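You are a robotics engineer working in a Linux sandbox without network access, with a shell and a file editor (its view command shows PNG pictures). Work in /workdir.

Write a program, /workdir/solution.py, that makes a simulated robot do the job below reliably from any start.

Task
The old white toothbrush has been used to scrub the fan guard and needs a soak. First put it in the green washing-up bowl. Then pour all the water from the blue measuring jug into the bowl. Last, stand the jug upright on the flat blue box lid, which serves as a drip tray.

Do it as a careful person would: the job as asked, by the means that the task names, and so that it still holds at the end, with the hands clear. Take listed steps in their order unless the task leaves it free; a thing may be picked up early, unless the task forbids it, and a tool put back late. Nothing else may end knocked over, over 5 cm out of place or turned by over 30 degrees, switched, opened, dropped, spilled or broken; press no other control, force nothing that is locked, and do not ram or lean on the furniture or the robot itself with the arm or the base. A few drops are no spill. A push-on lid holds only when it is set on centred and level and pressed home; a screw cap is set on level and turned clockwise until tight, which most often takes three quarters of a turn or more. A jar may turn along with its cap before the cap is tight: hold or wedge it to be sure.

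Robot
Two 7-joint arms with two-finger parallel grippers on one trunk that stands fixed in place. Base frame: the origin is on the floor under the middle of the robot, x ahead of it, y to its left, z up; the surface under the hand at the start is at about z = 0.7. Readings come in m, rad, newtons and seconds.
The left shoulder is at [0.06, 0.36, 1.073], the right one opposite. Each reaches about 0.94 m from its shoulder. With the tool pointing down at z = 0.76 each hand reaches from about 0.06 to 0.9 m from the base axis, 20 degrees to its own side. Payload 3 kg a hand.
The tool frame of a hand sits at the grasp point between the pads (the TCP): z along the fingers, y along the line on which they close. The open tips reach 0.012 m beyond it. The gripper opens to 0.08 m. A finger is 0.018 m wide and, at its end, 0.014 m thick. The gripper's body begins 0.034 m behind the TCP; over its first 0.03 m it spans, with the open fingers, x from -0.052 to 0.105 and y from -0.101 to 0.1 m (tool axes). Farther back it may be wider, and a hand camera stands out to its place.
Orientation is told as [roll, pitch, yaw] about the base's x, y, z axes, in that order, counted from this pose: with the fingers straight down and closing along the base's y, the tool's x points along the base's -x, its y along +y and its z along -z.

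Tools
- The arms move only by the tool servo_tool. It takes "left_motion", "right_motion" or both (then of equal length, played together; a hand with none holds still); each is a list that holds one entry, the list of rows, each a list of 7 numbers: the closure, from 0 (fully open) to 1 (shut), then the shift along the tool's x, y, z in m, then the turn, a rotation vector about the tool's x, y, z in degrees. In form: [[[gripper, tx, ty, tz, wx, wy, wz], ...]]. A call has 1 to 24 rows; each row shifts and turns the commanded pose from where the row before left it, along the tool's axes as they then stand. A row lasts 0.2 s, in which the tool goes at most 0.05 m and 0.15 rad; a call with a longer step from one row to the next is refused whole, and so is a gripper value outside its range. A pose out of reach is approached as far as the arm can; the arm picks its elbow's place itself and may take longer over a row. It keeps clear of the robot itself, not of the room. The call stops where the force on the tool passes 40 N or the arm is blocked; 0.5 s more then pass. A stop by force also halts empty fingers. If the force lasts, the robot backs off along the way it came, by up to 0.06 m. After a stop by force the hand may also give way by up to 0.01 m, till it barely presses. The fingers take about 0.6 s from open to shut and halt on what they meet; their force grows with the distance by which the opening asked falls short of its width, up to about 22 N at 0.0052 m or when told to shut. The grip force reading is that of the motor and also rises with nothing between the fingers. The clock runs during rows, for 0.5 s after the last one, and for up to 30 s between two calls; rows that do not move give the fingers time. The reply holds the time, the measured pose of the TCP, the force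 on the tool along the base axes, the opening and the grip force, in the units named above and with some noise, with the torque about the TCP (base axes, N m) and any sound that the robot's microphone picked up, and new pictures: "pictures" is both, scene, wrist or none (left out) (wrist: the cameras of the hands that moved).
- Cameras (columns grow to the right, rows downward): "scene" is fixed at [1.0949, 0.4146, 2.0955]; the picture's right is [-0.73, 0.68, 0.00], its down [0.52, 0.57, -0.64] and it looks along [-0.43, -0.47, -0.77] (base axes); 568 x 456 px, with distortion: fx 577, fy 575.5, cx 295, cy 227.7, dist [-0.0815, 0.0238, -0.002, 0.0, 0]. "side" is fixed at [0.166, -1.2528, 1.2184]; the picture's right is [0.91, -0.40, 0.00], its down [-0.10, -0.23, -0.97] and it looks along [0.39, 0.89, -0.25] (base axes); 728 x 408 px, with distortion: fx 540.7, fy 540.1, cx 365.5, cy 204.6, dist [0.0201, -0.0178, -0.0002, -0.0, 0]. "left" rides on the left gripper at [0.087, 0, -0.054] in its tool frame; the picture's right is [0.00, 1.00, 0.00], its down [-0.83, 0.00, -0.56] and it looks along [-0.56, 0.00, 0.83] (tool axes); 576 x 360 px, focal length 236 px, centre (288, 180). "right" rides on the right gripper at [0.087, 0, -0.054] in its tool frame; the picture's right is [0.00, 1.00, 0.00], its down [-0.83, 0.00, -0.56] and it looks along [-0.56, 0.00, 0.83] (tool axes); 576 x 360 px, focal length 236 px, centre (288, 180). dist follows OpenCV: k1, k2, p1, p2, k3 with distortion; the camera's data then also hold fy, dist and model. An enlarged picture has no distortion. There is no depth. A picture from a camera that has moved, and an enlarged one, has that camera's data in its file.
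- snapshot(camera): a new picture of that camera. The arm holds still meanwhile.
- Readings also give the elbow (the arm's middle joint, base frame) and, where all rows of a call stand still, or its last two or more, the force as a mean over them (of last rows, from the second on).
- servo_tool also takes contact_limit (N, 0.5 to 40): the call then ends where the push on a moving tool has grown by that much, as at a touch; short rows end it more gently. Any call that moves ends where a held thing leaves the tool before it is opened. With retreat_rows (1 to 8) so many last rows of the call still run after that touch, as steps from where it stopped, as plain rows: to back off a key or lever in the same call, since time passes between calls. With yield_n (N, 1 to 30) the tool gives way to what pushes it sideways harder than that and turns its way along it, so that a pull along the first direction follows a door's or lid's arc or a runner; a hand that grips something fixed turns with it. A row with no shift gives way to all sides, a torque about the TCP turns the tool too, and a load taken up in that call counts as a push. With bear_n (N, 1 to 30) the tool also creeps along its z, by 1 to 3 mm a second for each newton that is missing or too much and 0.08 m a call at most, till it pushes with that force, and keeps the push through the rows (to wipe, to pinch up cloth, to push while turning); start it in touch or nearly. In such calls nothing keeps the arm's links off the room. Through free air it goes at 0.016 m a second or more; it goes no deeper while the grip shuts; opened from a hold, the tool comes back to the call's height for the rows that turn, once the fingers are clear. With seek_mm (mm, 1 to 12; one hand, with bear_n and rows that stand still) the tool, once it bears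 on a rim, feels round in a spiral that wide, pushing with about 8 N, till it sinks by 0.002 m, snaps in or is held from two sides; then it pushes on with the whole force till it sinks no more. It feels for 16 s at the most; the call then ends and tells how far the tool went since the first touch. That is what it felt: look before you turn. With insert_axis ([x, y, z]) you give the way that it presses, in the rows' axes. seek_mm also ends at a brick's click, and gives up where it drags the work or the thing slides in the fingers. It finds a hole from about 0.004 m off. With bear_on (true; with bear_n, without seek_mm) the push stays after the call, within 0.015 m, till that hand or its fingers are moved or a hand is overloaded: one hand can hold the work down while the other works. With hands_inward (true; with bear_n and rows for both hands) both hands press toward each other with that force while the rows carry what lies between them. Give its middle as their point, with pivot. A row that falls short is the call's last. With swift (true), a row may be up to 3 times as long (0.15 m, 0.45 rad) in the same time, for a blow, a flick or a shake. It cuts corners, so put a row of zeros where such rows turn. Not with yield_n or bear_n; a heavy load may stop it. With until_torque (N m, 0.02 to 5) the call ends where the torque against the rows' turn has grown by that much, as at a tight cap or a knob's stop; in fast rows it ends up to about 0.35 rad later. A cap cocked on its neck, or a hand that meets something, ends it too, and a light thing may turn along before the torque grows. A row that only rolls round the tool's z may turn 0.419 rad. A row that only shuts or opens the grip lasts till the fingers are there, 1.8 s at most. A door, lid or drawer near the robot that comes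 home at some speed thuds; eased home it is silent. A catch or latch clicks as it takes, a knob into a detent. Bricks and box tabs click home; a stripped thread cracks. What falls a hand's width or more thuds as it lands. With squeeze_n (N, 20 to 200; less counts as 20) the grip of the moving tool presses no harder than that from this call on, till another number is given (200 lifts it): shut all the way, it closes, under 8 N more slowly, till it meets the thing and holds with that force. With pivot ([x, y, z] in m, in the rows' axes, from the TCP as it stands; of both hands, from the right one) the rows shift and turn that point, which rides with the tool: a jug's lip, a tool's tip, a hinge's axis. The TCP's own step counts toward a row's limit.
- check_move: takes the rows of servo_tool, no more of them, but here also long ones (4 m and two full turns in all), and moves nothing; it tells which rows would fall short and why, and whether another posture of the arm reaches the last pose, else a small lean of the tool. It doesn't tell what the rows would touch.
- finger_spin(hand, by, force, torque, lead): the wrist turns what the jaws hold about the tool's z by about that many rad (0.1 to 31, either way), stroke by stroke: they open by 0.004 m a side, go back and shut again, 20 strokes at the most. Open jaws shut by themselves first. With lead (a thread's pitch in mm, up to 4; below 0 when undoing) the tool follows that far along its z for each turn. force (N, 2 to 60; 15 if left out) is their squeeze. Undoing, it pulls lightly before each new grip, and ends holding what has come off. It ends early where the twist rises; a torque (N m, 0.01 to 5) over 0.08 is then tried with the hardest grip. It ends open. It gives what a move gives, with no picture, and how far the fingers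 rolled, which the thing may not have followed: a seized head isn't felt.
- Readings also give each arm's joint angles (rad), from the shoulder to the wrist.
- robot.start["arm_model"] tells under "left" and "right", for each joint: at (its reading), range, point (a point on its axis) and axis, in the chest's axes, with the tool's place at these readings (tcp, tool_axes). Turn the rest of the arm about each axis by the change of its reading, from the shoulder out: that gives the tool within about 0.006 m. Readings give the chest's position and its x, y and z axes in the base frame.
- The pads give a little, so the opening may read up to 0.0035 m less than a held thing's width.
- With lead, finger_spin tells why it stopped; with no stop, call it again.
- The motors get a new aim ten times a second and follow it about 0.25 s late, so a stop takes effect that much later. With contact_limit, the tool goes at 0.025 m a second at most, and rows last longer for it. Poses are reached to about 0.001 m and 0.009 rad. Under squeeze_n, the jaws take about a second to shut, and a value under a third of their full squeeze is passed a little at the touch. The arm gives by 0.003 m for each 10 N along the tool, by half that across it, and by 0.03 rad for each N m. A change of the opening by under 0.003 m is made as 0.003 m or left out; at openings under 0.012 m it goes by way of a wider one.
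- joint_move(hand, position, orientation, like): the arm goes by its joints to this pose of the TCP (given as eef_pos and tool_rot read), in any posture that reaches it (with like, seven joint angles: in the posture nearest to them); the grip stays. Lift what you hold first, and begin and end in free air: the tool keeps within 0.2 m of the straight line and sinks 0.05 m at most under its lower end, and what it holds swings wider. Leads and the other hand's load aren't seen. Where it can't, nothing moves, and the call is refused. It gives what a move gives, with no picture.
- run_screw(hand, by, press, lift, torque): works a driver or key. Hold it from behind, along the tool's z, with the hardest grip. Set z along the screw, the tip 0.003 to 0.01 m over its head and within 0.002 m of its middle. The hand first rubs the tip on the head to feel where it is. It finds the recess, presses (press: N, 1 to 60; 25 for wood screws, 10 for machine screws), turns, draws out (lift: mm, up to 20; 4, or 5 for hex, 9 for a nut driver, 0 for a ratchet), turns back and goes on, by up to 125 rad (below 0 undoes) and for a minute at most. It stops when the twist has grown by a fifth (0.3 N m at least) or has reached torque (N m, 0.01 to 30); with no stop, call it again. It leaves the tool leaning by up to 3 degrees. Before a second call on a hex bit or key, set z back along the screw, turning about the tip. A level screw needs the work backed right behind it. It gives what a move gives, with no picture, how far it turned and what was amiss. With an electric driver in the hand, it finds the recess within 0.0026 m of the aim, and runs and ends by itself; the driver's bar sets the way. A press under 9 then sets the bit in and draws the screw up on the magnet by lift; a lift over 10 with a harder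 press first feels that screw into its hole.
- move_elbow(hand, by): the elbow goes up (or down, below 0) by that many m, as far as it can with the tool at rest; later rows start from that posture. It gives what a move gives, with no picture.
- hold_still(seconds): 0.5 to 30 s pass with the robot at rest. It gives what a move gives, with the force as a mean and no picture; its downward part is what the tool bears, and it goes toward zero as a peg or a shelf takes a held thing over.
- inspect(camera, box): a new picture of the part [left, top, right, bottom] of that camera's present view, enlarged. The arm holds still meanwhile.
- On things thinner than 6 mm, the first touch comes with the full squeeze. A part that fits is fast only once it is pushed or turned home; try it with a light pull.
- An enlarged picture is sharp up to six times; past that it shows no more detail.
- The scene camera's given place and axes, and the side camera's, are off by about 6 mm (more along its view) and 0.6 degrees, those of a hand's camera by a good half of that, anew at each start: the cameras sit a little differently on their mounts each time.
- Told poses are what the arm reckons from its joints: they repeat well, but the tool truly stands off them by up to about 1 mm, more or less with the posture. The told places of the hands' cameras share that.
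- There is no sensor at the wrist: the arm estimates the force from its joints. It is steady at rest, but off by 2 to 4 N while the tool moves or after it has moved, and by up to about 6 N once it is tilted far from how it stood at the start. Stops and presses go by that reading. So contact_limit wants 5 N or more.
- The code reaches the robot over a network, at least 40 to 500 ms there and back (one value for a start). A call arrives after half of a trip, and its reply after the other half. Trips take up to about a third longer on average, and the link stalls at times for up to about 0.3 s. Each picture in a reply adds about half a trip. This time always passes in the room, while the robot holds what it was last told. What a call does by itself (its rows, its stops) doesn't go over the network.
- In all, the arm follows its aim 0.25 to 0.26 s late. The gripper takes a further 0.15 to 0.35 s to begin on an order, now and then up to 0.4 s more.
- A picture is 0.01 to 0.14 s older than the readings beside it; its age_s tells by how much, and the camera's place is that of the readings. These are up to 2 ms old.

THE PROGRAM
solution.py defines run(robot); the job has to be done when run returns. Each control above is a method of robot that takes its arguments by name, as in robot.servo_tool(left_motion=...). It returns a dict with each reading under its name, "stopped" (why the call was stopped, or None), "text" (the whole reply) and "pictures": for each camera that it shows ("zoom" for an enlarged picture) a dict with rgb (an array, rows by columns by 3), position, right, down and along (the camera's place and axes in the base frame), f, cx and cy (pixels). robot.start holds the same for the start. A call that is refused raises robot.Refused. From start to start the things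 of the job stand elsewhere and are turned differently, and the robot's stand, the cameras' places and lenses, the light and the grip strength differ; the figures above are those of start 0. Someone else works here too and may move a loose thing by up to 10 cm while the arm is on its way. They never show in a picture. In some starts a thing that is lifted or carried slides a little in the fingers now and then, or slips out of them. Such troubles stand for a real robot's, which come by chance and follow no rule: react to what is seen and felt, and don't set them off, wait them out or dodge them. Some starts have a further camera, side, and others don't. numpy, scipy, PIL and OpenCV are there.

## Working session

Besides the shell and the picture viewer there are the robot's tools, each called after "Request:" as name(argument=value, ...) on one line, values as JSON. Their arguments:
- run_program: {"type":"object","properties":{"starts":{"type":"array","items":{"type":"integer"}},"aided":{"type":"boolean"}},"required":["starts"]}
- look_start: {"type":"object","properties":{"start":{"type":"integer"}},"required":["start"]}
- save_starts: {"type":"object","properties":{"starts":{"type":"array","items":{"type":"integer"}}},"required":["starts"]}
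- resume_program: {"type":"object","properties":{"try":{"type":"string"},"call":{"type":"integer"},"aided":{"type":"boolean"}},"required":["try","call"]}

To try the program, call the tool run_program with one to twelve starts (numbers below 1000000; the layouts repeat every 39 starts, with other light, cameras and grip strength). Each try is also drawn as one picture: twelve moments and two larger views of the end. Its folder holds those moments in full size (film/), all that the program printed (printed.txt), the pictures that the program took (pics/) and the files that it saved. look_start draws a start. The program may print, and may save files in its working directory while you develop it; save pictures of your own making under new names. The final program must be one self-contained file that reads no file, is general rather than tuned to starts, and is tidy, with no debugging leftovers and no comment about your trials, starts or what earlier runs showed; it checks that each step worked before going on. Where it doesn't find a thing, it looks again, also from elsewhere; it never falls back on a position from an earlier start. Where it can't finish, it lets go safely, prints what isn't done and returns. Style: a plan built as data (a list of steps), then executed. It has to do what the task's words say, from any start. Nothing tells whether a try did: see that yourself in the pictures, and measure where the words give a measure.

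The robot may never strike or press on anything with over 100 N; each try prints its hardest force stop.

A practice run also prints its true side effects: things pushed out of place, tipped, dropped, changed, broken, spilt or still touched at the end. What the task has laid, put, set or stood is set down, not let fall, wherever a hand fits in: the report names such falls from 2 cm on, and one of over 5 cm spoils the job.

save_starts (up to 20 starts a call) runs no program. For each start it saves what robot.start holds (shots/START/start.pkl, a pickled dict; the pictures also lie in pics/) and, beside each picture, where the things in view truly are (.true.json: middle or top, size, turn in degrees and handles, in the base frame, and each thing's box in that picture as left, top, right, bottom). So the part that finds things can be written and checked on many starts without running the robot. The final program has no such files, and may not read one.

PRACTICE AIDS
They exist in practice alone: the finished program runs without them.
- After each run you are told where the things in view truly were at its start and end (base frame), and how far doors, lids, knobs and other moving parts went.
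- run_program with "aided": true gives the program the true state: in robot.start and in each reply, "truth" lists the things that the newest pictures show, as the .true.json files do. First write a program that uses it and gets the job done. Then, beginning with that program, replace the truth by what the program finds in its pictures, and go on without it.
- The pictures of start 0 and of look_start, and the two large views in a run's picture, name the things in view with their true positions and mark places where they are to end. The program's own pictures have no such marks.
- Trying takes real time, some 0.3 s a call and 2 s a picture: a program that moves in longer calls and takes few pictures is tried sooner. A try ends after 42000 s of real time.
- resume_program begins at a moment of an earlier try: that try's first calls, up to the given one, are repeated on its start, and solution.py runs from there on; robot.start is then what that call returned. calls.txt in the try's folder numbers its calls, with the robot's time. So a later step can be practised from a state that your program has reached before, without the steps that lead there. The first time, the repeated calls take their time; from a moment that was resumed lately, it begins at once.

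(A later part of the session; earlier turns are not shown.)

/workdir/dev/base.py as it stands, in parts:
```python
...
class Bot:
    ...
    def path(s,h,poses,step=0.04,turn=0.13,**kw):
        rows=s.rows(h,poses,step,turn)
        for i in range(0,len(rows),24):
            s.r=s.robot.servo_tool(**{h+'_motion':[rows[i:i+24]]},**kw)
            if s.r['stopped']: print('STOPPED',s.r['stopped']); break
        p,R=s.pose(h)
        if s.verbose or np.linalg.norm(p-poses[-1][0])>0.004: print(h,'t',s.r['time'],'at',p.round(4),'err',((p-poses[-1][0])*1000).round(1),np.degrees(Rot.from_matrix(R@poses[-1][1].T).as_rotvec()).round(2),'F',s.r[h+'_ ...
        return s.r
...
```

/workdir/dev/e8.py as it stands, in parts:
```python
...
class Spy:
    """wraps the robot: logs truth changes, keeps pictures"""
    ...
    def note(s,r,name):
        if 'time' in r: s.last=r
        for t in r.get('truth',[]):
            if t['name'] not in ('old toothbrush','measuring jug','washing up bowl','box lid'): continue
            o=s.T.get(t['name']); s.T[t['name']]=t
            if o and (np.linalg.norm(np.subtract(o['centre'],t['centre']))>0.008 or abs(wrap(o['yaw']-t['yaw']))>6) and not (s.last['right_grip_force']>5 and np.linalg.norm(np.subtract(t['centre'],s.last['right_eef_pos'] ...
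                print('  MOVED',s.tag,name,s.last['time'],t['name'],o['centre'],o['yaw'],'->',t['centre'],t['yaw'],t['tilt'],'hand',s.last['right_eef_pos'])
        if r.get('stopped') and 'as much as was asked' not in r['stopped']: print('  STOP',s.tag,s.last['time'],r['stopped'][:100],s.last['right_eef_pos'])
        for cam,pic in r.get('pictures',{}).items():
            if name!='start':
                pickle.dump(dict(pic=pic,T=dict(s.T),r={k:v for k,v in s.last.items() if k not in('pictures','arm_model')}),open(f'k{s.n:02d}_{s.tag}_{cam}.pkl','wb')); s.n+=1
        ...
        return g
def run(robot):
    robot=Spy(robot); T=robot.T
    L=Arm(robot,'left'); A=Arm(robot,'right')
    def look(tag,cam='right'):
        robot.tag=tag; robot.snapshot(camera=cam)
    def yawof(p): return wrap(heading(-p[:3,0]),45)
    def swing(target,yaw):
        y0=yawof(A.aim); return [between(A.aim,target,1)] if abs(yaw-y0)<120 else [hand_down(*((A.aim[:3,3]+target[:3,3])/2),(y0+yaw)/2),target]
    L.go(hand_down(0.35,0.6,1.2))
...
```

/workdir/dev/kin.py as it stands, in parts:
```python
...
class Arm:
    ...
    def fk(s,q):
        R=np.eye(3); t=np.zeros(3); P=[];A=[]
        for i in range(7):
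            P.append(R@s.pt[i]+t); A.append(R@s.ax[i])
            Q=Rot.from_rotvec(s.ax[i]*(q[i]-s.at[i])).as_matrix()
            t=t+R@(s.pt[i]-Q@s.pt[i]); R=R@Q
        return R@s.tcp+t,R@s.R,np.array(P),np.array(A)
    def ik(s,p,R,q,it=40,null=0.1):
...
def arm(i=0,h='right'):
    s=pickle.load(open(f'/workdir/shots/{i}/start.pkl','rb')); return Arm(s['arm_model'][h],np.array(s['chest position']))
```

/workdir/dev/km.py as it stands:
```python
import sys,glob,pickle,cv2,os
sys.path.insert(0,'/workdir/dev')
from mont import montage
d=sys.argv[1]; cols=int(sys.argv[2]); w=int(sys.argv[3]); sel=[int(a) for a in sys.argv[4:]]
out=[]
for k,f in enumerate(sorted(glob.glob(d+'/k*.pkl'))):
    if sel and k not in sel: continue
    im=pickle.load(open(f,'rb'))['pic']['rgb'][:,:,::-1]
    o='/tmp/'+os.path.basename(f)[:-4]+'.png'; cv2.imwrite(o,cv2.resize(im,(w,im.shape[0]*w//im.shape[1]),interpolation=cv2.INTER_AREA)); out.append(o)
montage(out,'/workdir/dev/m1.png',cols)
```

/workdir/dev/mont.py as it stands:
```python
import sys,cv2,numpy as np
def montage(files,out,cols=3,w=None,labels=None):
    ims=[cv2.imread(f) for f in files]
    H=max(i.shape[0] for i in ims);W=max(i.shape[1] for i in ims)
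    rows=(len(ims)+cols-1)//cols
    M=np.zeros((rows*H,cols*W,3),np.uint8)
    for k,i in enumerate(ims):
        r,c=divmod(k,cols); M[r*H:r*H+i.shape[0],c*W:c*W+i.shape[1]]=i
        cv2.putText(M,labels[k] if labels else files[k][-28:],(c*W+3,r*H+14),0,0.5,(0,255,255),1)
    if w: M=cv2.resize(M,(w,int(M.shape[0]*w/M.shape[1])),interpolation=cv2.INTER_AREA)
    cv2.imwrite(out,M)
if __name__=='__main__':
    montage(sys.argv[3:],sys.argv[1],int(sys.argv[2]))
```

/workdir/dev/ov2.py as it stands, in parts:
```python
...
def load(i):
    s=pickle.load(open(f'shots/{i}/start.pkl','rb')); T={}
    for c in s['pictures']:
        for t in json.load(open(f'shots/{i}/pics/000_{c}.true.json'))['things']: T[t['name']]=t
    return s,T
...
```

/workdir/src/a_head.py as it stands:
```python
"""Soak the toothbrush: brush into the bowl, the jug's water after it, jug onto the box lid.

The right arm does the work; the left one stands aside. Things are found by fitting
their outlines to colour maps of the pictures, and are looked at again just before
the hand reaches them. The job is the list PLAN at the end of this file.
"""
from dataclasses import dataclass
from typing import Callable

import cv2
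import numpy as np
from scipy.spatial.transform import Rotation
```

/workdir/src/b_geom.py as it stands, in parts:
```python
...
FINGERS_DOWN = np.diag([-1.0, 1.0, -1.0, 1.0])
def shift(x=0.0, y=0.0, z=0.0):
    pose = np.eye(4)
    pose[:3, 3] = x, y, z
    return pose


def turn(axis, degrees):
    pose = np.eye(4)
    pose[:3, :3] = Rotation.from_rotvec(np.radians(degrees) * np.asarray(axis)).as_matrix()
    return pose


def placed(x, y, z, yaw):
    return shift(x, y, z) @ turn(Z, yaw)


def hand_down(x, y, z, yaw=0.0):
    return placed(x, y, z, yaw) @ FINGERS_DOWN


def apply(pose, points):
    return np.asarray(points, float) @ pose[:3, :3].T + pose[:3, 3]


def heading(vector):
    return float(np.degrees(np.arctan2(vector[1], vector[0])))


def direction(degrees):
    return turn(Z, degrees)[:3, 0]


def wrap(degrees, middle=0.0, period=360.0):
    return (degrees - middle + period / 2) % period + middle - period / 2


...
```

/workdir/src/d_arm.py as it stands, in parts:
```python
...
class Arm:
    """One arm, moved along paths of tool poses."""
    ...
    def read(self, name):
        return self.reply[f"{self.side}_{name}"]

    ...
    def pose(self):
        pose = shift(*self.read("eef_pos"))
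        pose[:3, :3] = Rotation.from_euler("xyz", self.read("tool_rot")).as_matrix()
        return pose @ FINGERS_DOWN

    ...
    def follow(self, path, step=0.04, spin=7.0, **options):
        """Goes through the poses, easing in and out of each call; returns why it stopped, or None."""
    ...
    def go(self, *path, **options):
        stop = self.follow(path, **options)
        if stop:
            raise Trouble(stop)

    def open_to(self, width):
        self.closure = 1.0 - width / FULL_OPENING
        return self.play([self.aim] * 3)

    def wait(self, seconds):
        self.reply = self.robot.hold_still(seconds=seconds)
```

Request:
run_program(starts=[0])

```text
start 0: the program ran to its end; ended at 33 s after 198 calls; force stops 0; side effects: none; picture: runs/012_start0/film.png
truly, at the start (base frame, m): old toothbrush middle [0.848, -0.442, 0.963], turned -85.0 degrees; washing up bowl middle [0.52, -0.63, 0.775], turned -90.0 degrees; measuring jug middle [0.643, -0.306, 0.772], turned 131.0 degrees; box lid middle [0.477, 0.035, 0.712], turned 92.0 degrees
truly, at the end (base frame, m): old toothbrush middle [0.848, -0.442, 0.963], turned -85.0 degrees; washing up bowl middle [0.52, -0.63, 0.775], turned -90.0 degrees; measuring jug middle [0.643, -0.306, 0.772], turned 131.0 degrees; box lid middle [0.477, 0.035, 0.712], turned 92.0 degrees
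0.32 -0.55:  s-90 b-13 ++++... s-90 b13 ++++... s90 b13 ++++... s90 b-13 +++++..
0.42 -0.5:  s-90 b-13 ++++++. s-90 b13 ++++++. s90 b13 +++++++ s90 b-13 ++++++.
0.42 -0.68:  s-90 b-13 ++++++. s-90 b13 +++++.. s90 b13 ++++++. s90 b-13 ++++++.
0.52 -0.55:  s-90 b-13 +++++++ s-90 b13 ++++++. s90 b13 +++++++ s90 b-13 +++++++
0.52 -0.72:  s-90 b-13 ++++++. s-90 b13 +++++.. s90 b13 +++++++ s90 b-13 +++++++
0.62 -0.55:  s-90 b-13 +++++++ s-90 b13 ++++++. s90 b13 +++++++ s90 b-13 +++++++
0.62 -0.68:  s-90 b-13 +++++++ s-90 b13 +++++.. s90 b13 +++++++ s90 b-13 +++++++
```

```bash
cd /workdir; cat > dev/t.py <<'E'
import sys; sys.path.insert(0,'dev')
exec(open('src/a_head.py').read()+open('src/b_geom.py').read())
import kin
K=kin.arm(); print(K.lim.round(2))
LIP=np.array([-0.07,0,0.145])
q0=K.at.copy()
for bx,by in ((0.36,-0.55),(0.42,-0.63),(0.52,-0.63),(0.60,-0.55)):
  for s,b in ((-90,-13),(-90,13),(90,13),(90,-13)):
    H=turn(Z,b)@hand_down(0.0565,0,0.122,s)
    for az in (55,75,95):
        def pp(th):
            Rj=turn(Z,az+180)@turn(Y,-th); low=min(apply(Rj,np.array([-0.052,0,0])-LIP)[2],0)
            return shift(*(np.r_[bx,by,0.88-low]+direction(az)*np.interp(th,[0,45],[0.05,-0.01])))@Rj@shift(*-LIP)@H
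        yp=wrap(az+180+b+s,70); q=q0.copy(); qs=[];es=[];el=[]
        for P in [hand_down(0.45,-0.4,1.05,y) for y in np.linspace(0,yp,6)]+[pp(a) for a in range(0,113,14)]:
            q,e=K.ik(P[:3,3],P[:3,:3],q,it=25); qs.append(q); es.append(e); el.append(K.fk(q)[2][3])
        qs=np.array(qs[6:]); m=np.minimum(qs-K.lim[:,0],K.lim[:,1]-qs).min(0); el=np.array(el[6:])
        print(bx,by,s,b,az,'yp %4d'%yp,'err %.3f'%max(es),'margins',m.round(1),'q7',qs[[0,-1],6].round(1),'elbow0',el[0].round(2),'end',el[-1].round(2))
E
python dev/t.py
```

```text
[[-2.86  2.86]
 [-1.73  1.73]
 [-2.86  2.86]
 [ 0.1   3.04]
 [-2.86  2.86]
 [-0.58  3.12]
 [-3.65  2.08]]
0.36 -0.55 -90 -13 55 yp  132 err 0.000 margins [2.7 1.  2.1 0.3 1.8 1.  1. ] q7 [-2.7 -1.7] elbow0 [-0.1  -0.4   1.36] end [ 0.25 -0.34  1.34]
0.36 -0.55 -90 -13 75 yp  152 err 0.000 margins [2.6 1.  2.  0.2 1.4 1.1 0.7] q7 [-3.  -1.6] elbow0 [-0.09 -0.44  1.35] end [ 0.22 -0.33  1.36]
0.36 -0.55 -90 -13 95 yp  172 err 0.000 margins [2.5 0.9 1.8 0.1 1.1 1.2 0.5] q7 [-3.2 -1.5] elbow0 [-0.09 -0.49  1.33] end [ 0.18 -0.33  1.38]
0.36 -0.55 -90 13 55 yp  158 err 0.000 margins [2.3 1.  1.9 0.4 1.7 1.1 0.6] q7 [-3.  -2.2] elbow0 [-0.1  -0.45  1.34] end [ 0.26 -0.29  1.32]
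0.36 -0.55 -90 13 75 yp  178 err 0.000 margins [2.1 0.9 1.8 0.3 1.4 1.2 0.4] q7 [-3.2 -2.1] elbow0 [-0.1  -0.51  1.32] end [ 0.22 -0.28  1.35]
0.36 -0.55 -90 13 95 yp  198 err 0.000 margins [2.2 0.7 1.6 0.1 1.  1.2 0.2] q7 [-3.4 -2. ] elbow0 [-0.09 -0.58  1.26] end [ 0.19 -0.31  1.37]
0.36 -0.55 90 13 55 yp  -22 err 0.000 margins [2.1 1.2 2.2 0.3 1.7 0.8 1. ] q7 [-0.3  1.1] elbow0 [-0.   -0.34  1.39] end [ 0.26 -0.42  1.32]
0.36 -0.55 90 13 75 yp   -2 err 0.000 margins [2.1 1.3 2.1 0.3 1.5 0.9 1. ] q7 [-0.6  1.1] elbow0 [ 0.01 -0.36  1.4 ] end [ 0.24 -0.41  1.34]
0.36 -0.55 90 13 95 yp   18 err 0.000 margins [2.  1.3 2.  0.2 1.2 1.  0.9] q7 [-0.9  1.2] elbow0 [ 0.03 -0.37  1.4 ] end [ 0.2  -0.4   1.36]
0.36 -0.55 90 -13 55 yp  -48 err 0.000 margins [1.8 1.1 1.9 0.2 1.7 0.7 0.5] q7 [0.1 1.6] elbow0 [-0.01 -0.31  1.39] end [ 0.26 -0.43  1.32]
0.36 -0.55 90 -13 75 yp  -28 err 0.000 margins [1.8 1.2 1.8 0.2 1.5 0.8 0.5] q7 [-0.2  1.6] elbow0 [ 0.   -0.33  1.39] end [ 0.23 -0.43  1.34]
0.36 -0.55 90 -13 95 yp   -8 err 0.000 margins [1.8 1.2 1.7 0.1 1.2 0.9 0.4] q7 [-0.5  1.6] elbow0 [ 0.02 -0.35  1.4 ] end [ 0.19 -0.43  1.36]
0.42 -0.63 -90 -13 55 yp  132 err 0.000 margins [2.7 1.2 2.  0.5 1.7 1.1 0.8] q7 [-2.9 -1.8] elbow0 [ 0.01 -0.43  1.39] end [ 0.28 -0.34  1.31]
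0.42 -0.63 -90 -13 75 yp  152 err 0.000 margins [2.5 1.4 1.7 0.5 1.3 1.3 0.5] q7 [-3.2 -1.7] elbow0 [ 0.03 -0.45  1.39] end [ 0.25 -0.33  1.34]
0.42 -0.63 -90 -13 95 yp  172 err 0.000 margins [2.2 1.1 1.5 0.3 0.9 1.4 0.3] q7 [-3.4 -1.5] elbow0 [ 0.01 -0.51  1.36] end [ 0.21 -0.33  1.36]
0.42 -0.63 -90 13 55 yp  158 err 0.000 margins [2.3 1.1 1.7 0.6 1.7 1.3 0.4] q7 [-3.2 -2.4] elbow0 [ 0.01 -0.47  1.38] end [ 0.3  -0.28  1.28]
0.42 -0.63 -90 13 75 yp  178 err 0.000 margins [2.  1.  1.4 0.5 1.3 1.6 0.3] q7 [-3.4 -2.2] elbow0 [-0.01 -0.53  1.34] end [ 0.26 -0.23  1.3 ]
0.42 -0.63 -90 13 95 yp  198 err 0.000 margins [1.9 0.7 1.4 0.4 0.9 1.5 0.1] q7 [-3.5 -2. ] elbow0 [-0.03 -0.61  1.26] end [ 0.23 -0.27  1.34]
0.42 -0.63 90 13 55 yp  -22 err 0.000 margins [2.2 1.2 2.6 0.6 1.5 0.9 1.2] q7 [-0.4  0.9] elbow0 [ 0.08 -0.39  1.4 ] end [ 0.29 -0.41  1.3 ]
0.42 -0.63 90 13 75 yp   -2 err 0.000 margins [2.3 1.3 2.6 0.5 1.3 1.1 1.1] q7 [-0.7  1. ] elbow0 [ 0.1  -0.41  1.39] end [ 0.25 -0.4   1.33]
0.42 -0.63 90 13 95 yp   18 err 0.000 margins [2.3 1.5 2.5 0.4 0.9 1.1 1. ] q7 [-1.   1.1] elbow0 [ 0.11 -0.41  1.39] end [ 0.22 -0.39  1.36]
0.42 -0.63 90 -13 55 yp  -48 err 0.000 margins [2.  1.2 2.4 0.5 1.5 0.9 0.7] q7 [0.  1.4] elbow0 [ 0.06 -0.38  1.4 ] end [ 0.27 -0.43  1.31]
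0.42 -0.63 90 -13 75 yp  -28 err 0.000 margins [2.1 1.4 2.4 0.5 1.3 1.  0.6] q7 [-0.3  1.5] elbow0 [ 0.08 -0.39  1.4 ] end [ 0.24 -0.42  1.34]
0.42 -0.63 90 -13 95 yp   -8 err 0.000 margins [2.1 1.5 2.5 0.3 0.9 1.1 0.5] q7 [-0.6  1.6] elbow0 [ 0.1  -0.41  1.39] end [ 0.2  -0.4   1.36]
0.52 -0.63 -90 -13 55 yp  132 err 0.000 margins [2.5 1.  2.1 0.8 1.7 1.2 0.7] q7 [-3. -2.] elbow0 [ 0.12 -0.41  1.39] end [ 0.32 -0.3   1.25]
0.52 -0.63 -90 -13 75 yp  152 err 0.000 margins [2.3 1.1 2.1 0.8 1.5 1.4 0.3] q7 [-3.4 -1.9] elbow0 [ 0.16 -0.41  1.38] end [ 0.29 -0.28  1.29]
0.52 -0.63 -90 -13 95 yp  172 err 0.023 margins [2.6 1.3 2.3 0.6 1.  1.2 0. ] q7 [-3.6 -1.7] elbow0 [ 0.17 -0.42  1.37] end [ 0.25 -0.34  1.34]
0.52 -0.63 -90 13 55 yp  158 err 0.000 margins [2.5 0.9 2.  0.9 1.7 1.2 0.2] q7 [-3.5 -2.5] elbow0 [ 0.16 -0.41  1.38] end [ 0.33 -0.3   1.24]
0.52 -0.63 -90 13 75 yp  178 err 0.049 margins [2.5 1.2 2.5 0.8 1.3 1.2 0. ] q7 [-3.6 -2.3] elbow0 [ 0.17 -0.42  1.37] end [ 0.3  -0.35  1.3 ]
0.52 -0.63 -90 13 95 yp  198 err 0.000 margins [0.8 0.8 0.7 0.6 0.6 0.8 0.1] q7 [-3.5 -2.4] elbow0 [ 0.07 -0.61  1.28] end [ 0.24 -0.53  1.29]
0.52 -0.63 90 13 55 yp  -22 err 0.000 margins [2.3 1.  2.7 0.9 1.5 1.  1.4] q7 [-0.3  0.7] elbow0 [ 0.14 -0.42  1.38] end [ 0.33 -0.37  1.25]
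0.52 -0.63 90 13 75 yp   -2 err 0.000 margins [2.4 1.2 2.6 0.8 1.3 1.2 1.3] q7 [-0.6  0.8] elbow0 [ 0.16 -0.43  1.37] end [ 0.3  -0.35  1.3 ]
0.52 -0.63 90 13 95 yp   18 err 0.000 margins [2.5 1.3 2.5 0.7 1.  1.2 1.1] q7 [-1.  1.] elbow0 [ 0.18 -0.43  1.37] end [ 0.26 -0.34  1.33]
0.52 -0.63 90 -13 55 yp  -48 err 0.000 margins [2.2 1.  2.7 0.8 1.5 0.9 0.9] q7 [0.2 1.2] elbow0 [ 0.12 -0.41  1.39] end [ 0.32 -0.39  1.27]
0.52 -0.63 90 -13 75 yp  -28 err 0.000 margins [2.3 1.2 2.8 0.8 1.3 1.1 0.8] q7 [-0.2  1.3] elbow0 [ 0.14 -0.42  1.38] end [ 0.29 -0.38  1.31]
0.52 -0.63 90 -13 95 yp   -8 err 0.000 margins [2.4 1.4 2.6 0.6 1.  1.2 0.6] q7 [-0.5  1.4] elbow0 [ 0.16 -0.43  1.37] end [ 0.25 -0.37  1.34]
0.6 -0.55 -90 -13 55 yp  132 err 0.000 margins [2.4 0.8 2.3 0.9 1.8 1.1 0.8] q7 [-2.8 -2.2] elbow0 [ 0.16 -0.39  1.38] end [ 0.35 -0.27  1.2 ]
0.6 -0.55 -90 -13 75 yp  152 err 0.000 margins [2.3 1.  2.2 0.9 1.6 1.3 0.4] q7 [-3.2 -2. ] elbow0 [ 0.19 -0.39  1.37] end [ 0.31 -0.24  1.25]
0.6 -0.55 -90 -13 95 yp  172 err 0.000 margins [2.3 1.1 2.3 0.8 1.3 1.3 0.1] q7 [-3.6 -1.8] elbow0 [ 0.21 -0.39  1.36] end [ 0.28 -0.27  1.3 ]
0.6 -0.55 -90 13 55 yp  158 err 0.000 margins [2.5 0.8 2.2 1.  1.7 1.  0.3] q7 [-3.3 -2.7] elbow0 [ 0.19 -0.39  1.37] end [ 0.36 -0.29  1.19]
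0.6 -0.55 -90 13 75 yp  178 err 0.004 margins [2.5 1.  2.4 1.  1.5 1.2 0. ] q7 [-3.6 -2.5] elbow0 [ 0.2  -0.4   1.36] end [ 0.33 -0.29  1.25]
0.6 -0.55 -90 13 95 yp  198 err 0.074 margins [2.1 1.2 2.5 0.9 1.  1.1 0. ] q7 [-3.6 -2.3] elbow0 [ 0.21 -0.43  1.35] end [ 0.3  -0.37  1.3 ]
0.6 -0.55 90 13 55 yp  -22 err 0.000 margins [2.4 0.8 2.7 1.  1.6 0.9 1.5] q7 [-0.1  0.5] elbow0 [ 0.17 -0.42  1.37] end [ 0.36 -0.33  1.2 ]
0.6 -0.55 90 13 75 yp   -2 err 0.000 margins [2.4 1.  2.7 1.  1.4 1.1 1.4] q7 [-0.4  0.7] elbow0 [ 0.19 -0.42  1.36] end [ 0.33 -0.31  1.25]
0.6 -0.55 90 13 95 yp   18 err 0.000 margins [2.5 1.1 2.5 0.9 1.2 1.4 1.2] q7 [-0.8  0.8] elbow0 [ 0.21 -0.42  1.35] end [ 0.29 -0.29  1.29]
0.6 -0.55 90 -13 55 yp  -48 err 0.000 margins [2.2 0.9 2.7 0.9 1.6 0.8 1. ] q7 [0.4 1. ] elbow0 [ 0.15 -0.41  1.38] end [ 0.35 -0.33  1.21]
0.6 -0.55 90 -13 75 yp  -28 err 0.000 margins [2.3 1.1 2.8 1.  1.4 1.1 0.9] q7 [0.  1.2] elbow0 [ 0.17 -0.42  1.37] end [ 0.32 -0.33  1.27]
0.6 -0.55 90 -13 95 yp   -8 err 0.000 margins [2.4 1.2 2.7 0.8 1.2 1.3 0.8] q7 [-0.3  1.3] elbow0 [ 0.19 -0.43  1.36] end [ 0.28 -0.33  1.31]
```

```bash
cd /workdir; python - <<'E'
s=open('dev/e8.py').read()
spy=s[:s.index('def run(robot)')]
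open('dev/spy.py','w').write(spy)
E
cat > dev/e10.py <<'E'
def run(robot):
    robot=Spy(robot); T=robot.T
    L=Arm(robot,'left'); A=Arm(robot,'right')
    def look(tag,*cams):
        robot.tag=tag
        for cam in cams or ('right',): robot.snapshot(camera=cam)
    def yawof(p): return wrap(heading(-p[:3,0]),45)
    def swing(target,yaw):
        y0=yawof(A.aim); return [target] if abs(yaw-y0)<120 else [hand_down(*((A.aim[:3,3]+target[:3,3])/2),(y0+yaw)/2),target]
    L.go(placed(0.35,0.6,1.25,-80)@turn(Y,-22)@FINGERS_DOWN)
    A.go(hand_down(0.42,-0.32,1.22)); look('overview','right','left','scene')
    A.go(hand_down(0.66,-0.45,1.2)); look('tbsearch')
    tb0=T['old toothbrush']['centre']
    for attempt in range(4):
        for h in (0.10,0.04):
            t=T['old toothbrush']; c=np.array(t['centre']); yaw=wrap(t['yaw']+180,90,180)
            g=c+direction(t['yaw'])*0.028; g[2]=t['foot_top_z'][0]+0.012
            lean=np.clip((np.hypot(g[0]-0.06,g[1]+0.36)-0.755)*160,0,20)
            G=shift(*g)@turn(Y,-lean)@hand_down(0,0,0,yaw)
            A.closure=0.58
            A.go(shift(-h*0.25 if lean else 0,0,h)@G); look('tb%d'%(h*1000))
        t=T['old toothbrush']
        if np.linalg.norm(np.array(t['centre'])-c)>0.008: A.go(shift(0,0,0.05)@A.aim); continue
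        A.go(shift(0,0,0.012)@G,step=0.02)
        A.follow([shift(0,0,-0.008)@G],step=0.004,contact_limit=6); A.go(shift(0,0,0.0015)@A.aim)
        A.open_to(0); robot.tag='tblift'; o=A.read('opening')
        s=A.follow([shift(-0.002*lean,0,0.09)@A.aim],step=0.008); A.wait(0.5); look('tbheld')
        print('tb grip',o,A.read('opening'),A.read('grip_force'))
        if not s and A.read('opening')>0.004 and A.read('grip_force')>5: break
        A.open_to(0.034); A.go(hand_down(0.66,-0.45,1.2,yaw)); A.go(hand_down(0.66,-0.45,1.2)); look('tbsearch','right','scene')
    robot.tag='tbcarry'
    def over(z):
        w=T['washing up bowl']; return hand_down(*w['centre'][:2],z,wrap(w['yaw'],55,180))@shift(0.010,0,0)
    for z in (1.12,0.93):
        A.go(over(z),step=0.03); look('bowl%d'%(z*100))
    look('bowl','left'); P=over(0.93); A.go(P)
    robot.tag='tbdown'
    A.go(shift(0,0,-0.18)@P,step=0.02); A.follow([shift(0,0,-0.23)@P],step=0.005,contact_limit=6); z=A.pose[2,3]
    A.open_to(0.034); A.go(P,step=0.03); look('inbowl'); print('floor',z,T['old toothbrush']['centre'],T['old toothbrush']['tilt'])
    A.go(*swing(hand_down(0.42,-0.32,1.15),0)); look('jugsearch')
    az=70
    def choose(J,jy):
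        best=[]
        for phi in (-30,30,-45,45):
            for s in (90,-90):
                b=phi*0.45; H=turn(Z,phi)@hand_down(0.0565,0,0.120,s); yp=wrap(az+180+b+s,70); yg=wrap(jy+phi+s,45)
                G=J@H; pts=apply(G,[[0.105,0.03,0],[0.105,-0.03,0],[0.03,0.1,0],[0.03,-0.1,0],[-0.03,0.1,0],[-0.03,-0.1,0]])
                gap=(tb0[0]-0.035-0.087*(pts[:,1]-tb0[1])-pts[:,0]).min()
                if -50<yp<160 and -100<yg<190: best.append((abs(phi)+1000*max(0,0.03-gap)+1000*max(0,0.29-np.hypot(G[0,3]-0.06,G[1,3]+0.36))+abs(yg-45)*0.02,phi,s,yg,yp,gap))
        return min(best)
    for attempt in range(4):
        A.closure=0.5
        for h in (0.20,0.06):
            t=T['measuring jug']; J=placed(*t['centre'][:2],0.7,t['yaw'])@shift(-0.0135,0,0)
            if h==0.20: _,phi,s,yg,yp,gap=choose(J,t['yaw'])
            H=turn(Z,phi)@hand_down(0.0565,0,0.120,s); G=J@H
            A.go(*swing(shift(0,0,h)@G,yg),step=0.03); look('jug%d'%(h*1000))
        if np.linalg.norm(np.array(T['measuring jug']['centre'])-t['centre'])>0.006: A.go(shift(0,0,0.14)@A.aim); continue
        robot.tag='jugdown'; A.go(G,step=0.015); A.open_to(0); robot.tag='juglift'; o=A.read('opening')
        st=A.follow([shift(0,0,0.19)@G],step=0.008); A.wait(0.5); look('jugheld','right','left')
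        print('jug grasp',phi,s,round(yg),round(yp),'gap %.3f'%gap,o,A.read('opening'),A.read('grip_force'),A.read('ft_force')[2])
        if not st and A.read('opening')>0.0015 and A.read('grip_force')>5: break
        A.open_to(0.04); A.go(shift(0,0,0.2)@G)
    H=turn(Z,phi)@shift(0.0565,0,0.120)@turn(Y,3.7)@shift(-0.0565,0,-0.120)@turn(Z,-phi)@H
    HP=turn(Z,-0.55*phi)@H
    LIP=np.array([-0.07,0,0.145])
    def inhand(tag):
        t=T['measuring jug']; Jh=A.pose@np.linalg.inv(H)
        print(tag,'tilt',t['tilt'],round(np.degrees(np.arccos(min(1,Jh[2,2])))),'dc',((apply(np.linalg.inv(Jh),t['centre'])-[0.0135,0,0.0725])*1000).round(),A.read('opening'),A.read('ft_force')[2])
    def pp(th):
        wc=T['washing up bowl']['centre']
        Rj=turn(Z,az+180)@turn(Y,-th); low=min(apply(Rj,np.array([-0.052,0,0])-LIP)[2],0)
        return shift(*(np.r_[wc[:2],0.885-low]+direction(az)*np.interp(th,[0,45],[0.07,0.0])))@Rj@shift(*-LIP)@HP
    robot.tag='jugcarry'
    A.go(shift(min(0,0.5-J[0,3]),0,0)@A.aim,step=0.02)
    A.go(*swing(pp(0),yp),step=0.018,spin=5); look('overbowl','right','left'); inhand('over')
    A.go(pp(0),step=0.018); robot.tag='pour'
    ps=[pp(a) for a in range(0,111,5)]
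    A.go(*ps,spin=2.5); A.wait(2); look('tipped'); inhand('poured'); A.go(*ps[::-1],spin=6); look('poured'); inhand('back')
    robot.tag='tolid'
    y0=yawof(A.aim); jy=np.clip(y0,-20,100)-phi-s
    for z in (0.19,0.04):
        l=T['box lid']['centre']
        A.go(placed(l[0],l[1],0.72+z,jy)@H,step=0.03); look('lid%d'%(z*100),'right','left')
    l=T['box lid']['centre']; robot.tag='setdown'
    A.go(placed(l[0],l[1],0.745,jy)@H,step=0.02); inhand('lid'); A.follow([placed(l[0],l[1],0.71,jy)@H],step=0.004,contact_limit=7)
    print('down %.4f'%(A.pose@np.linalg.inv(H))[2,3],T['measuring jug']['tilt'])
    A.open_to(0.04); A.go(shift(0,0,0.2)@A.aim,step=0.025); look('done','right','left')
E
cat src/a_head.py src/b_geom.py src/d_arm.py dev/spy.py dev/e10.py > solution.py; python -c "
import pickle,json
t=json.load(open('shots/0/pics/000_scene.true.json'))['things']; print(t)"
```

```text
[{'name': 'old toothbrush', 'centre': [0.848, -0.442, 0.963], 'size': [0.19, 0.012, 0.027], 'yaw': -85.0, 'tilt': 0, 'foot_top_z': [0.95, 0.977], 'box': [108, 256, 156, 297]}, {'name': 'washing up bowl', 'centre': [0.52, -0.63, 0.775], 'size': [0.36, 0.32, 0.15], 'yaw': -90.0, 'tilt': 0, 'foot_top_z': [0.7, 0.85], 'box': [132, 149, 268, 269]}, {'name': 'measuring jug', 'centre': [0.643, -0.306, 0.772], 'size': [0.173, 0.12, 0.145], 'yaw': 131.0, 'tilt': 0, 'foot_top_z': [0.7, 0.845], 'handles': [[0.591, -0.245, 0.78]], 'box': [204, 269, 270, 333]}, {'name': 'box lid', 'centre': [0.477, 0.035, 0.712], 'size': [0.4, 0.29, 0.024], 'yaw': 92.0, 'tilt': 0, 'foot_top_z': [0.7, 0.723], 'box': [287, 287, 461, 446]}]
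```

Request:
run_program(starts=[2,20], aided=true)

```text
start 2: the program ran to its end; ended at 118 s after 66 calls; force stops 0; side effects: none; picture: runs/013_start2/film.png
truly, at the start (base frame, m): old toothbrush middle [0.748, -0.441, 0.963], turned -85.0 degrees; washing up bowl middle [0.42, -0.63, 0.775], turned -90.0 degrees; measuring jug middle [0.535, -0.363, 0.772], turned 4.0 degrees; box lid middle [0.455, -0.044, 0.712], turned -96.0 degrees
truly, at the end (base frame, m): old toothbrush middle [0.445, -0.603, 0.719], turned -32.0 degrees; washing up bowl middle [0.42, -0.63, 0.775], turned -90.0 degrees; measuring jug middle [0.456, -0.059, 0.792], turned -76.0 degrees; box lid middle [0.455, -0.044, 0.712], turned -96.0 degrees; fifth rim clip of the small front guard middle [0.705, 0.096, 0.779], turned to 70.0 degrees (shut 0.0, open 70.0)
truly, parts that move: motor shaft turns from 0 (shut) to 360 (open) degrees: 0 at the start, 0 to 0 on the way, 0 at the end; right leg of the lap table turns from 0 (shut) to 97 (open) degrees: -0 at the start, -0 to -0 on the way, -0 at the end; fourth rim clip of the large front guard turns from 0 (shut) to 70 (open) degrees: 70 at the start, 70 to 70 on the way, 70 at the end; fifth rim clip of the small front guard turns from 0 (shut) to 70 (open) degrees: 70 at the start, 70 to 70 on the way, 70 at the end
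tb grip 0.0114 0.0114 41.9
floor 0.7247 [0.42, -0.611, 0.718] 0
jug grasp -30 90 64 -34 gap 0.035 0.0043 0.0029 41.7 -6.5
over tilt 0 0 dc [ 1. -1. -2.] 0.0029 -6.0
  MOVED pour servo_tool 88.1 old toothbrush [0.42, -0.611, 0.718] -90.0 -> [0.425, -0.611, 0.719] -83.0 8 hand [0.3873, -0.682, 1.0218]
  MOVED pour servo_tool 92.3 old toothbrush [0.425, -0.611, 0.719] -83.0 -> [0.445, -0.603, 0.718] -31.0 4 hand [0.4136, -0.6082, 1.011]
poured tilt 110 110 dc [ 1. -1. -1.] 0.0029 -0.5
back tilt 0 0 dc [ 1. -1. -1.] 0.0029 -0.6
lid tilt 0 0 dc [ 1. -2. -2.] 0.0029 -1.4
down 0.7207 0

start 20: the program ran to its end; ended at 113 s after 67 calls; force stops 0; side effects: none; picture: runs/013_start20/film.png
truly, at the start (base frame, m): old toothbrush middle [0.798, -0.492, 0.963], turned -85.0 degrees; washing up bowl middle [0.521, -0.644, 0.775], turned 171.0 degrees; measuring jug middle [0.609, -0.327, 0.772], turned 1.0 degrees; box lid middle [0.415, 0.018, 0.712], turned -78.0 degrees
truly, at the end (base frame, m): old toothbrush middle [0.543, -0.672, 0.719], turned -150.0 degrees; washing up bowl middle [0.521, -0.644, 0.775], turned 171.0 degrees; measuring jug middle [0.425, 0.007, 0.792], turned -67.0 degrees; box lid middle [0.415, 0.018, 0.712], turned -78.0 degrees
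truly, parts that move: motor shaft turns from 0 (shut) to 360 (open) degrees: 0 at the start, 0 to 0 on the way, -0 at the end; right leg of the lap table turns from 0 (shut) to 97 (open) degrees: -0 at the start, -0 to -0 on the way, -0 at the end; fifth rim clip of the small front guard turns from 0 (shut) to 70 (open) degrees: 70 at the start, 70 to 70 on the way, 70 at the end; left leg of the lap table turns from 0 (shut) to 97 (open) degrees: -0 at the start, -0 to -0 on the way, -0 at the end
tb grip 0.0117 0.0117 25.2
floor 0.7227 [0.54, -0.647, 0.718] 0
jug grasp -45 90 46 -40 gap 0.027 0.0056 0.0047 24.8 -8.3
over tilt 1 0 dc [  2.  -0. -15.] 0.0047 -5.9
  MOVED pour servo_tool 83.8 old toothbrush [0.54, -0.647, 0.718] 171.0 -> [0.54, -0.671, 0.718] -156.0 0 hand [0.4828, -0.6925, 1.0201]
poured tilt 110 110 dc [  0.   1. -16.] 0.0047 -3.0
back tilt 1 0 dc [  1.  -1. -16.] 0.0047 -2.6
lid tilt 0 0 dc [  1.  -0. -16.] 0.0047 -2.3
down 0.7351 0
```

```bash
cd /workdir; cat > dev/t.py <<'E'
import pickle,glob,sys
for f in sorted(glob.glob(sys.argv[1]+'/k*.pkl')):
    d=pickle.load(open(f,'rb')); r=d['r']; j=d['T']['measuring jug']; b=d['T']['old toothbrush']
    print(f.split('/')[-1],r['time'],r['right_eef_pos'],r['right_opening'],r['right_grip_force'],'jug',j['centre'],j['yaw'],j['tilt'],'tb',b['centre'],b['yaw'],b['tilt'])
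E
python dev/t.py runs/013_start20; python dev/km.py runs/013_start20 4 460 0 1 3 5 6 8 9 10 11 12 13 14 15 16 17 18 20 21 22 24 
```

```text
k00_overview_right.pkl 6.8 [0.4199, -0.3197, 1.2196] 0.0799 0.1 jug [0.609, -0.327, 0.772] 1.0 0 tb [0.798, -0.492, 0.963] -85.0 0
k01_overview_left.pkl 6.8 [0.4199, -0.3197, 1.2196] 0.0799 0.1 jug [0.609, -0.327, 0.772] 1.0 0 tb [0.798, -0.492, 0.963] -85.0 0
k02_overview_scene.pkl 6.8 [0.4199, -0.3197, 1.2196] 0.0799 0.1 jug [0.609, -0.327, 0.772] 1.0 0 tb [0.798, -0.492, 0.963] -85.0 0
k03_tbsearch_right.pkl 9.7 [0.6599, -0.45, 1.1997] 0.0799 0.1 jug [0.609, -0.327, 0.772] 1.0 0 tb [0.798, -0.492, 0.963] -85.0 0
k04_tb100_right.pkl 13.8 [0.7754, -0.5197, 1.0624] 0.0337 0.1 jug [0.609, -0.327, 0.772] 1.0 0 tb [0.798, -0.492, 0.963] -85.0 0
k05_tb40_right.pkl 15.5 [0.7899, -0.519, 1.0015] 0.0337 0.0 jug [0.609, -0.327, 0.772] 1.0 0 tb [0.798, -0.492, 0.963] -85.0 0
k06_tbheld_right.pkl 27.1 [0.8, -0.5201, 1.0533] 0.0117 25.2 jug [0.609, -0.327, 0.772] 1.0 0 tb [0.798, -0.492, 1.053] -85.0 0
k07_bowl112_right.pkl 31.4 [0.5117, -0.6433, 1.1194] 0.0117 25.3 jug [0.609, -0.327, 0.772] 1.0 0 tb [0.54, -0.648, 1.12] 171.0 1
k08_bowl93_right.pkl 34.1 [0.512, -0.6431, 0.9298] 0.0117 24.8 jug [0.609, -0.327, 0.772] 1.0 0 tb [0.54, -0.648, 0.93] 171.0 1
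k09_bowl_left.pkl 34.1 [0.512, -0.6431, 0.9298] 0.0117 24.8 jug [0.609, -0.327, 0.772] 1.0 0 tb [0.54, -0.648, 0.93] 171.0 1
k10_inbowl_right.pkl 45.4 [0.5111, -0.6425, 0.9309] 0.0337 0.1 jug [0.609, -0.327, 0.772] 1.0 0 tb [0.54, -0.647, 0.718] 171.0 0
k11_jugsearch_right.pkl 48.9 [0.4203, -0.32, 1.15] 0.0337 0.1 jug [0.609, -0.327, 0.772] 1.0 0 tb [0.54, -0.647, 0.718] 171.0 0
k12_jug200_right.pkl 52.0 [0.6366, -0.3663, 1.0202] 0.0398 0.0 jug [0.609, -0.327, 0.772] 1.0 0 tb [0.54, -0.647, 0.718] 171.0 0
k13_jug60_right.pkl 54.3 [0.6361, -0.3662, 0.8797] 0.0398 0.1 jug [0.609, -0.327, 0.772] 1.0 0 tb [0.54, -0.647, 0.718] 171.0 0
k14_jugheld_right.pkl 66.4 [0.6371, -0.3671, 1.0098] 0.0047 24.8 jug [0.615, -0.331, 0.944] 0.0 4 tb [0.54, -0.647, 0.718] 171.0 0
k15_jugheld_left.pkl 66.4 [0.6371, -0.3671, 1.0098] 0.0047 24.8 jug [0.615, -0.331, 0.944] 0.0 4 tb [0.54, -0.647, 0.718] 171.0 0
k16_overbowl_right.pkl 73.8 [0.4842, -0.6873, 1.0048] 0.0047 25.4 jug [0.522, -0.66, 0.942] -87.0 1 tb [0.54, -0.647, 0.718] 171.0 0
k17_overbowl_left.pkl 73.8 [0.4842, -0.6873, 1.0048] 0.0047 25.4 jug [0.522, -0.66, 0.942] -87.0 1 tb [0.54, -0.647, 0.718] 171.0 0
k18_tipped_right.pkl 90.5 [0.5089, -0.6205, 1.0099] 0.0047 25.2 jug [0.508, -0.698, 0.993] 18.0 110 tb [0.544, -0.672, 0.719] -150.0 9
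k19_poured_right.pkl 95.8 [0.4839, -0.6873, 1.0059] 0.0047 25.0 jug [0.521, -0.659, 0.942] -87.0 1 tb [0.543, -0.672, 0.719] -150.0 5
k20_lid19_right.pkl 102.7 [0.3986, -0.0339, 1.032] 0.0047 25.1 jug [0.425, 0.006, 0.969] -67.0 0 tb [0.543, -0.672, 0.719] -150.0 5
k21_lid19_left.pkl 102.7 [0.3986, -0.0339, 1.032] 0.0047 25.1 jug [0.425, 0.006, 0.969] -67.0 0 tb [0.543, -0.672, 0.719] -150.0 5
k22_lid4_right.pkl 105.1 [0.3979, -0.0343, 0.8817] 0.0047 24.4 jug [0.424, 0.006, 0.819] -67.0 0 tb [0.543, -0.672, 0.719] -150.0 5
k23_lid4_left.pkl 105.1 [0.3979, -0.0343, 0.8817] 0.0047 24.4 jug [0.424, 0.006, 0.819] -67.0 0 tb [0.543, -0.672, 0.719] -150.0 5
k24_done_right.pkl 113.0 [0.3995, -0.0334, 1.0551] 0.0396 0.0 jug [0.425, 0.007, 0.792] -67.0 0 tb [0.543, -0.672, 0.719] -150.0 5
k25_done_left.pkl 113.0 [0.3995, -0.0334, 1.0551] 0.0396 0.0 jug [0.425, 0.007, 0.792] -67.0 0 tb [0.543, -0.672, 0.719] -150.0 5
```

View /workdir/dev/m1.png

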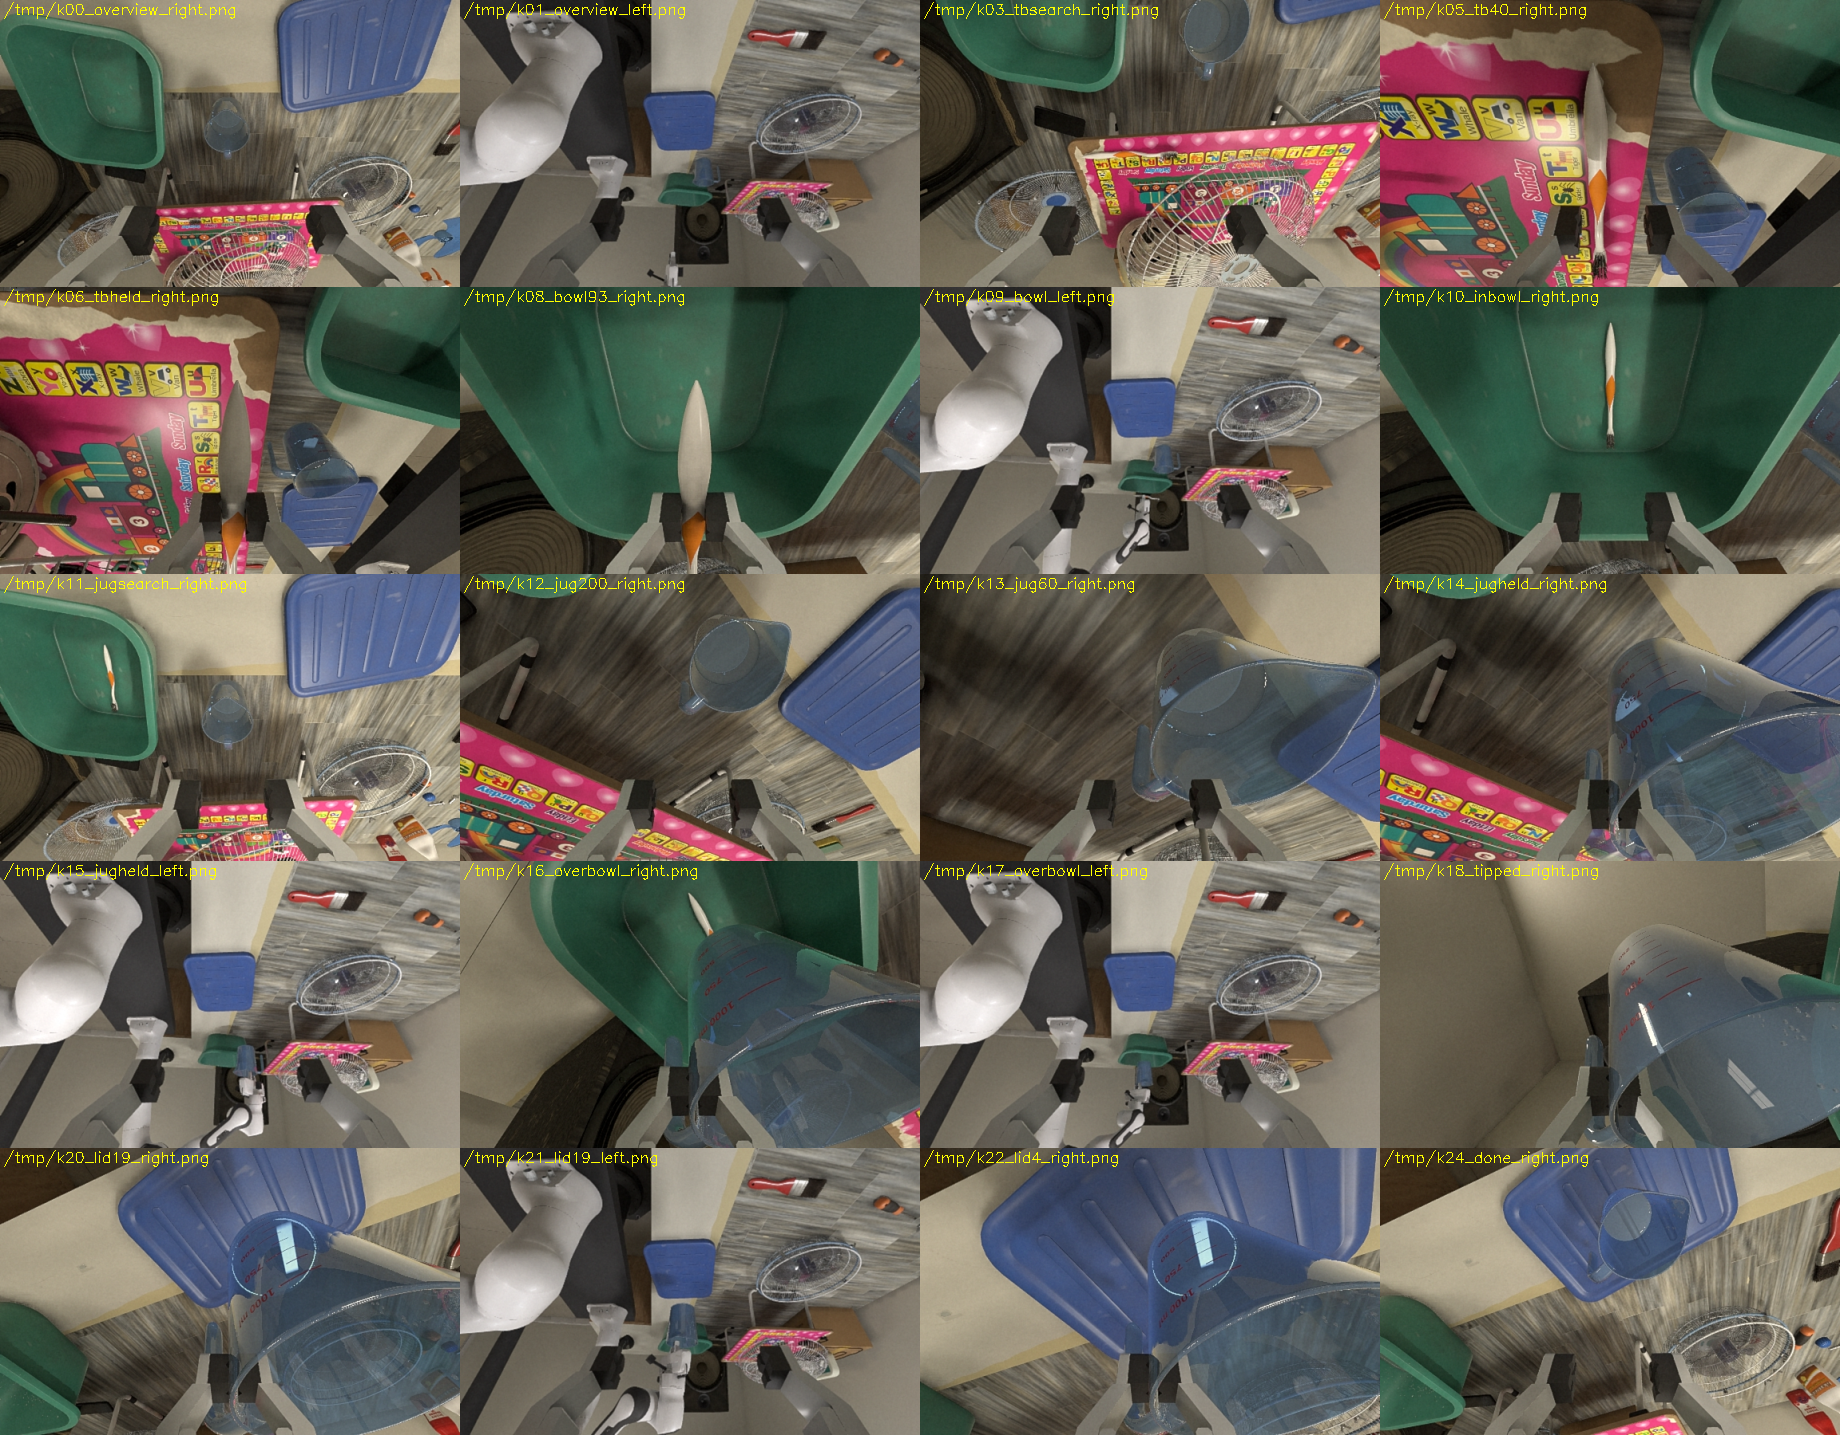

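```bash
cd /workdir; sed -i "s/if o and (np.linalg/if o and not (s.tag in ('pour','tipped','poured') and t['name']=='old toothbrush') and (np.linalg/" dev/spy.py
sed -i "s/A.wait(0.5); look('jugheld','right','left')/A.wait(0.5); look('jugheld')/; s/look('bowl','left'); P=over/P=over/; s/look('overbowl','right','left')/look('overbowl')/" dev/e10.py
cat src/a_head.py src/b_geom.py src/d_arm.py dev/spy.py dev/e10.py > solution.py
```

```text
(no output)
```

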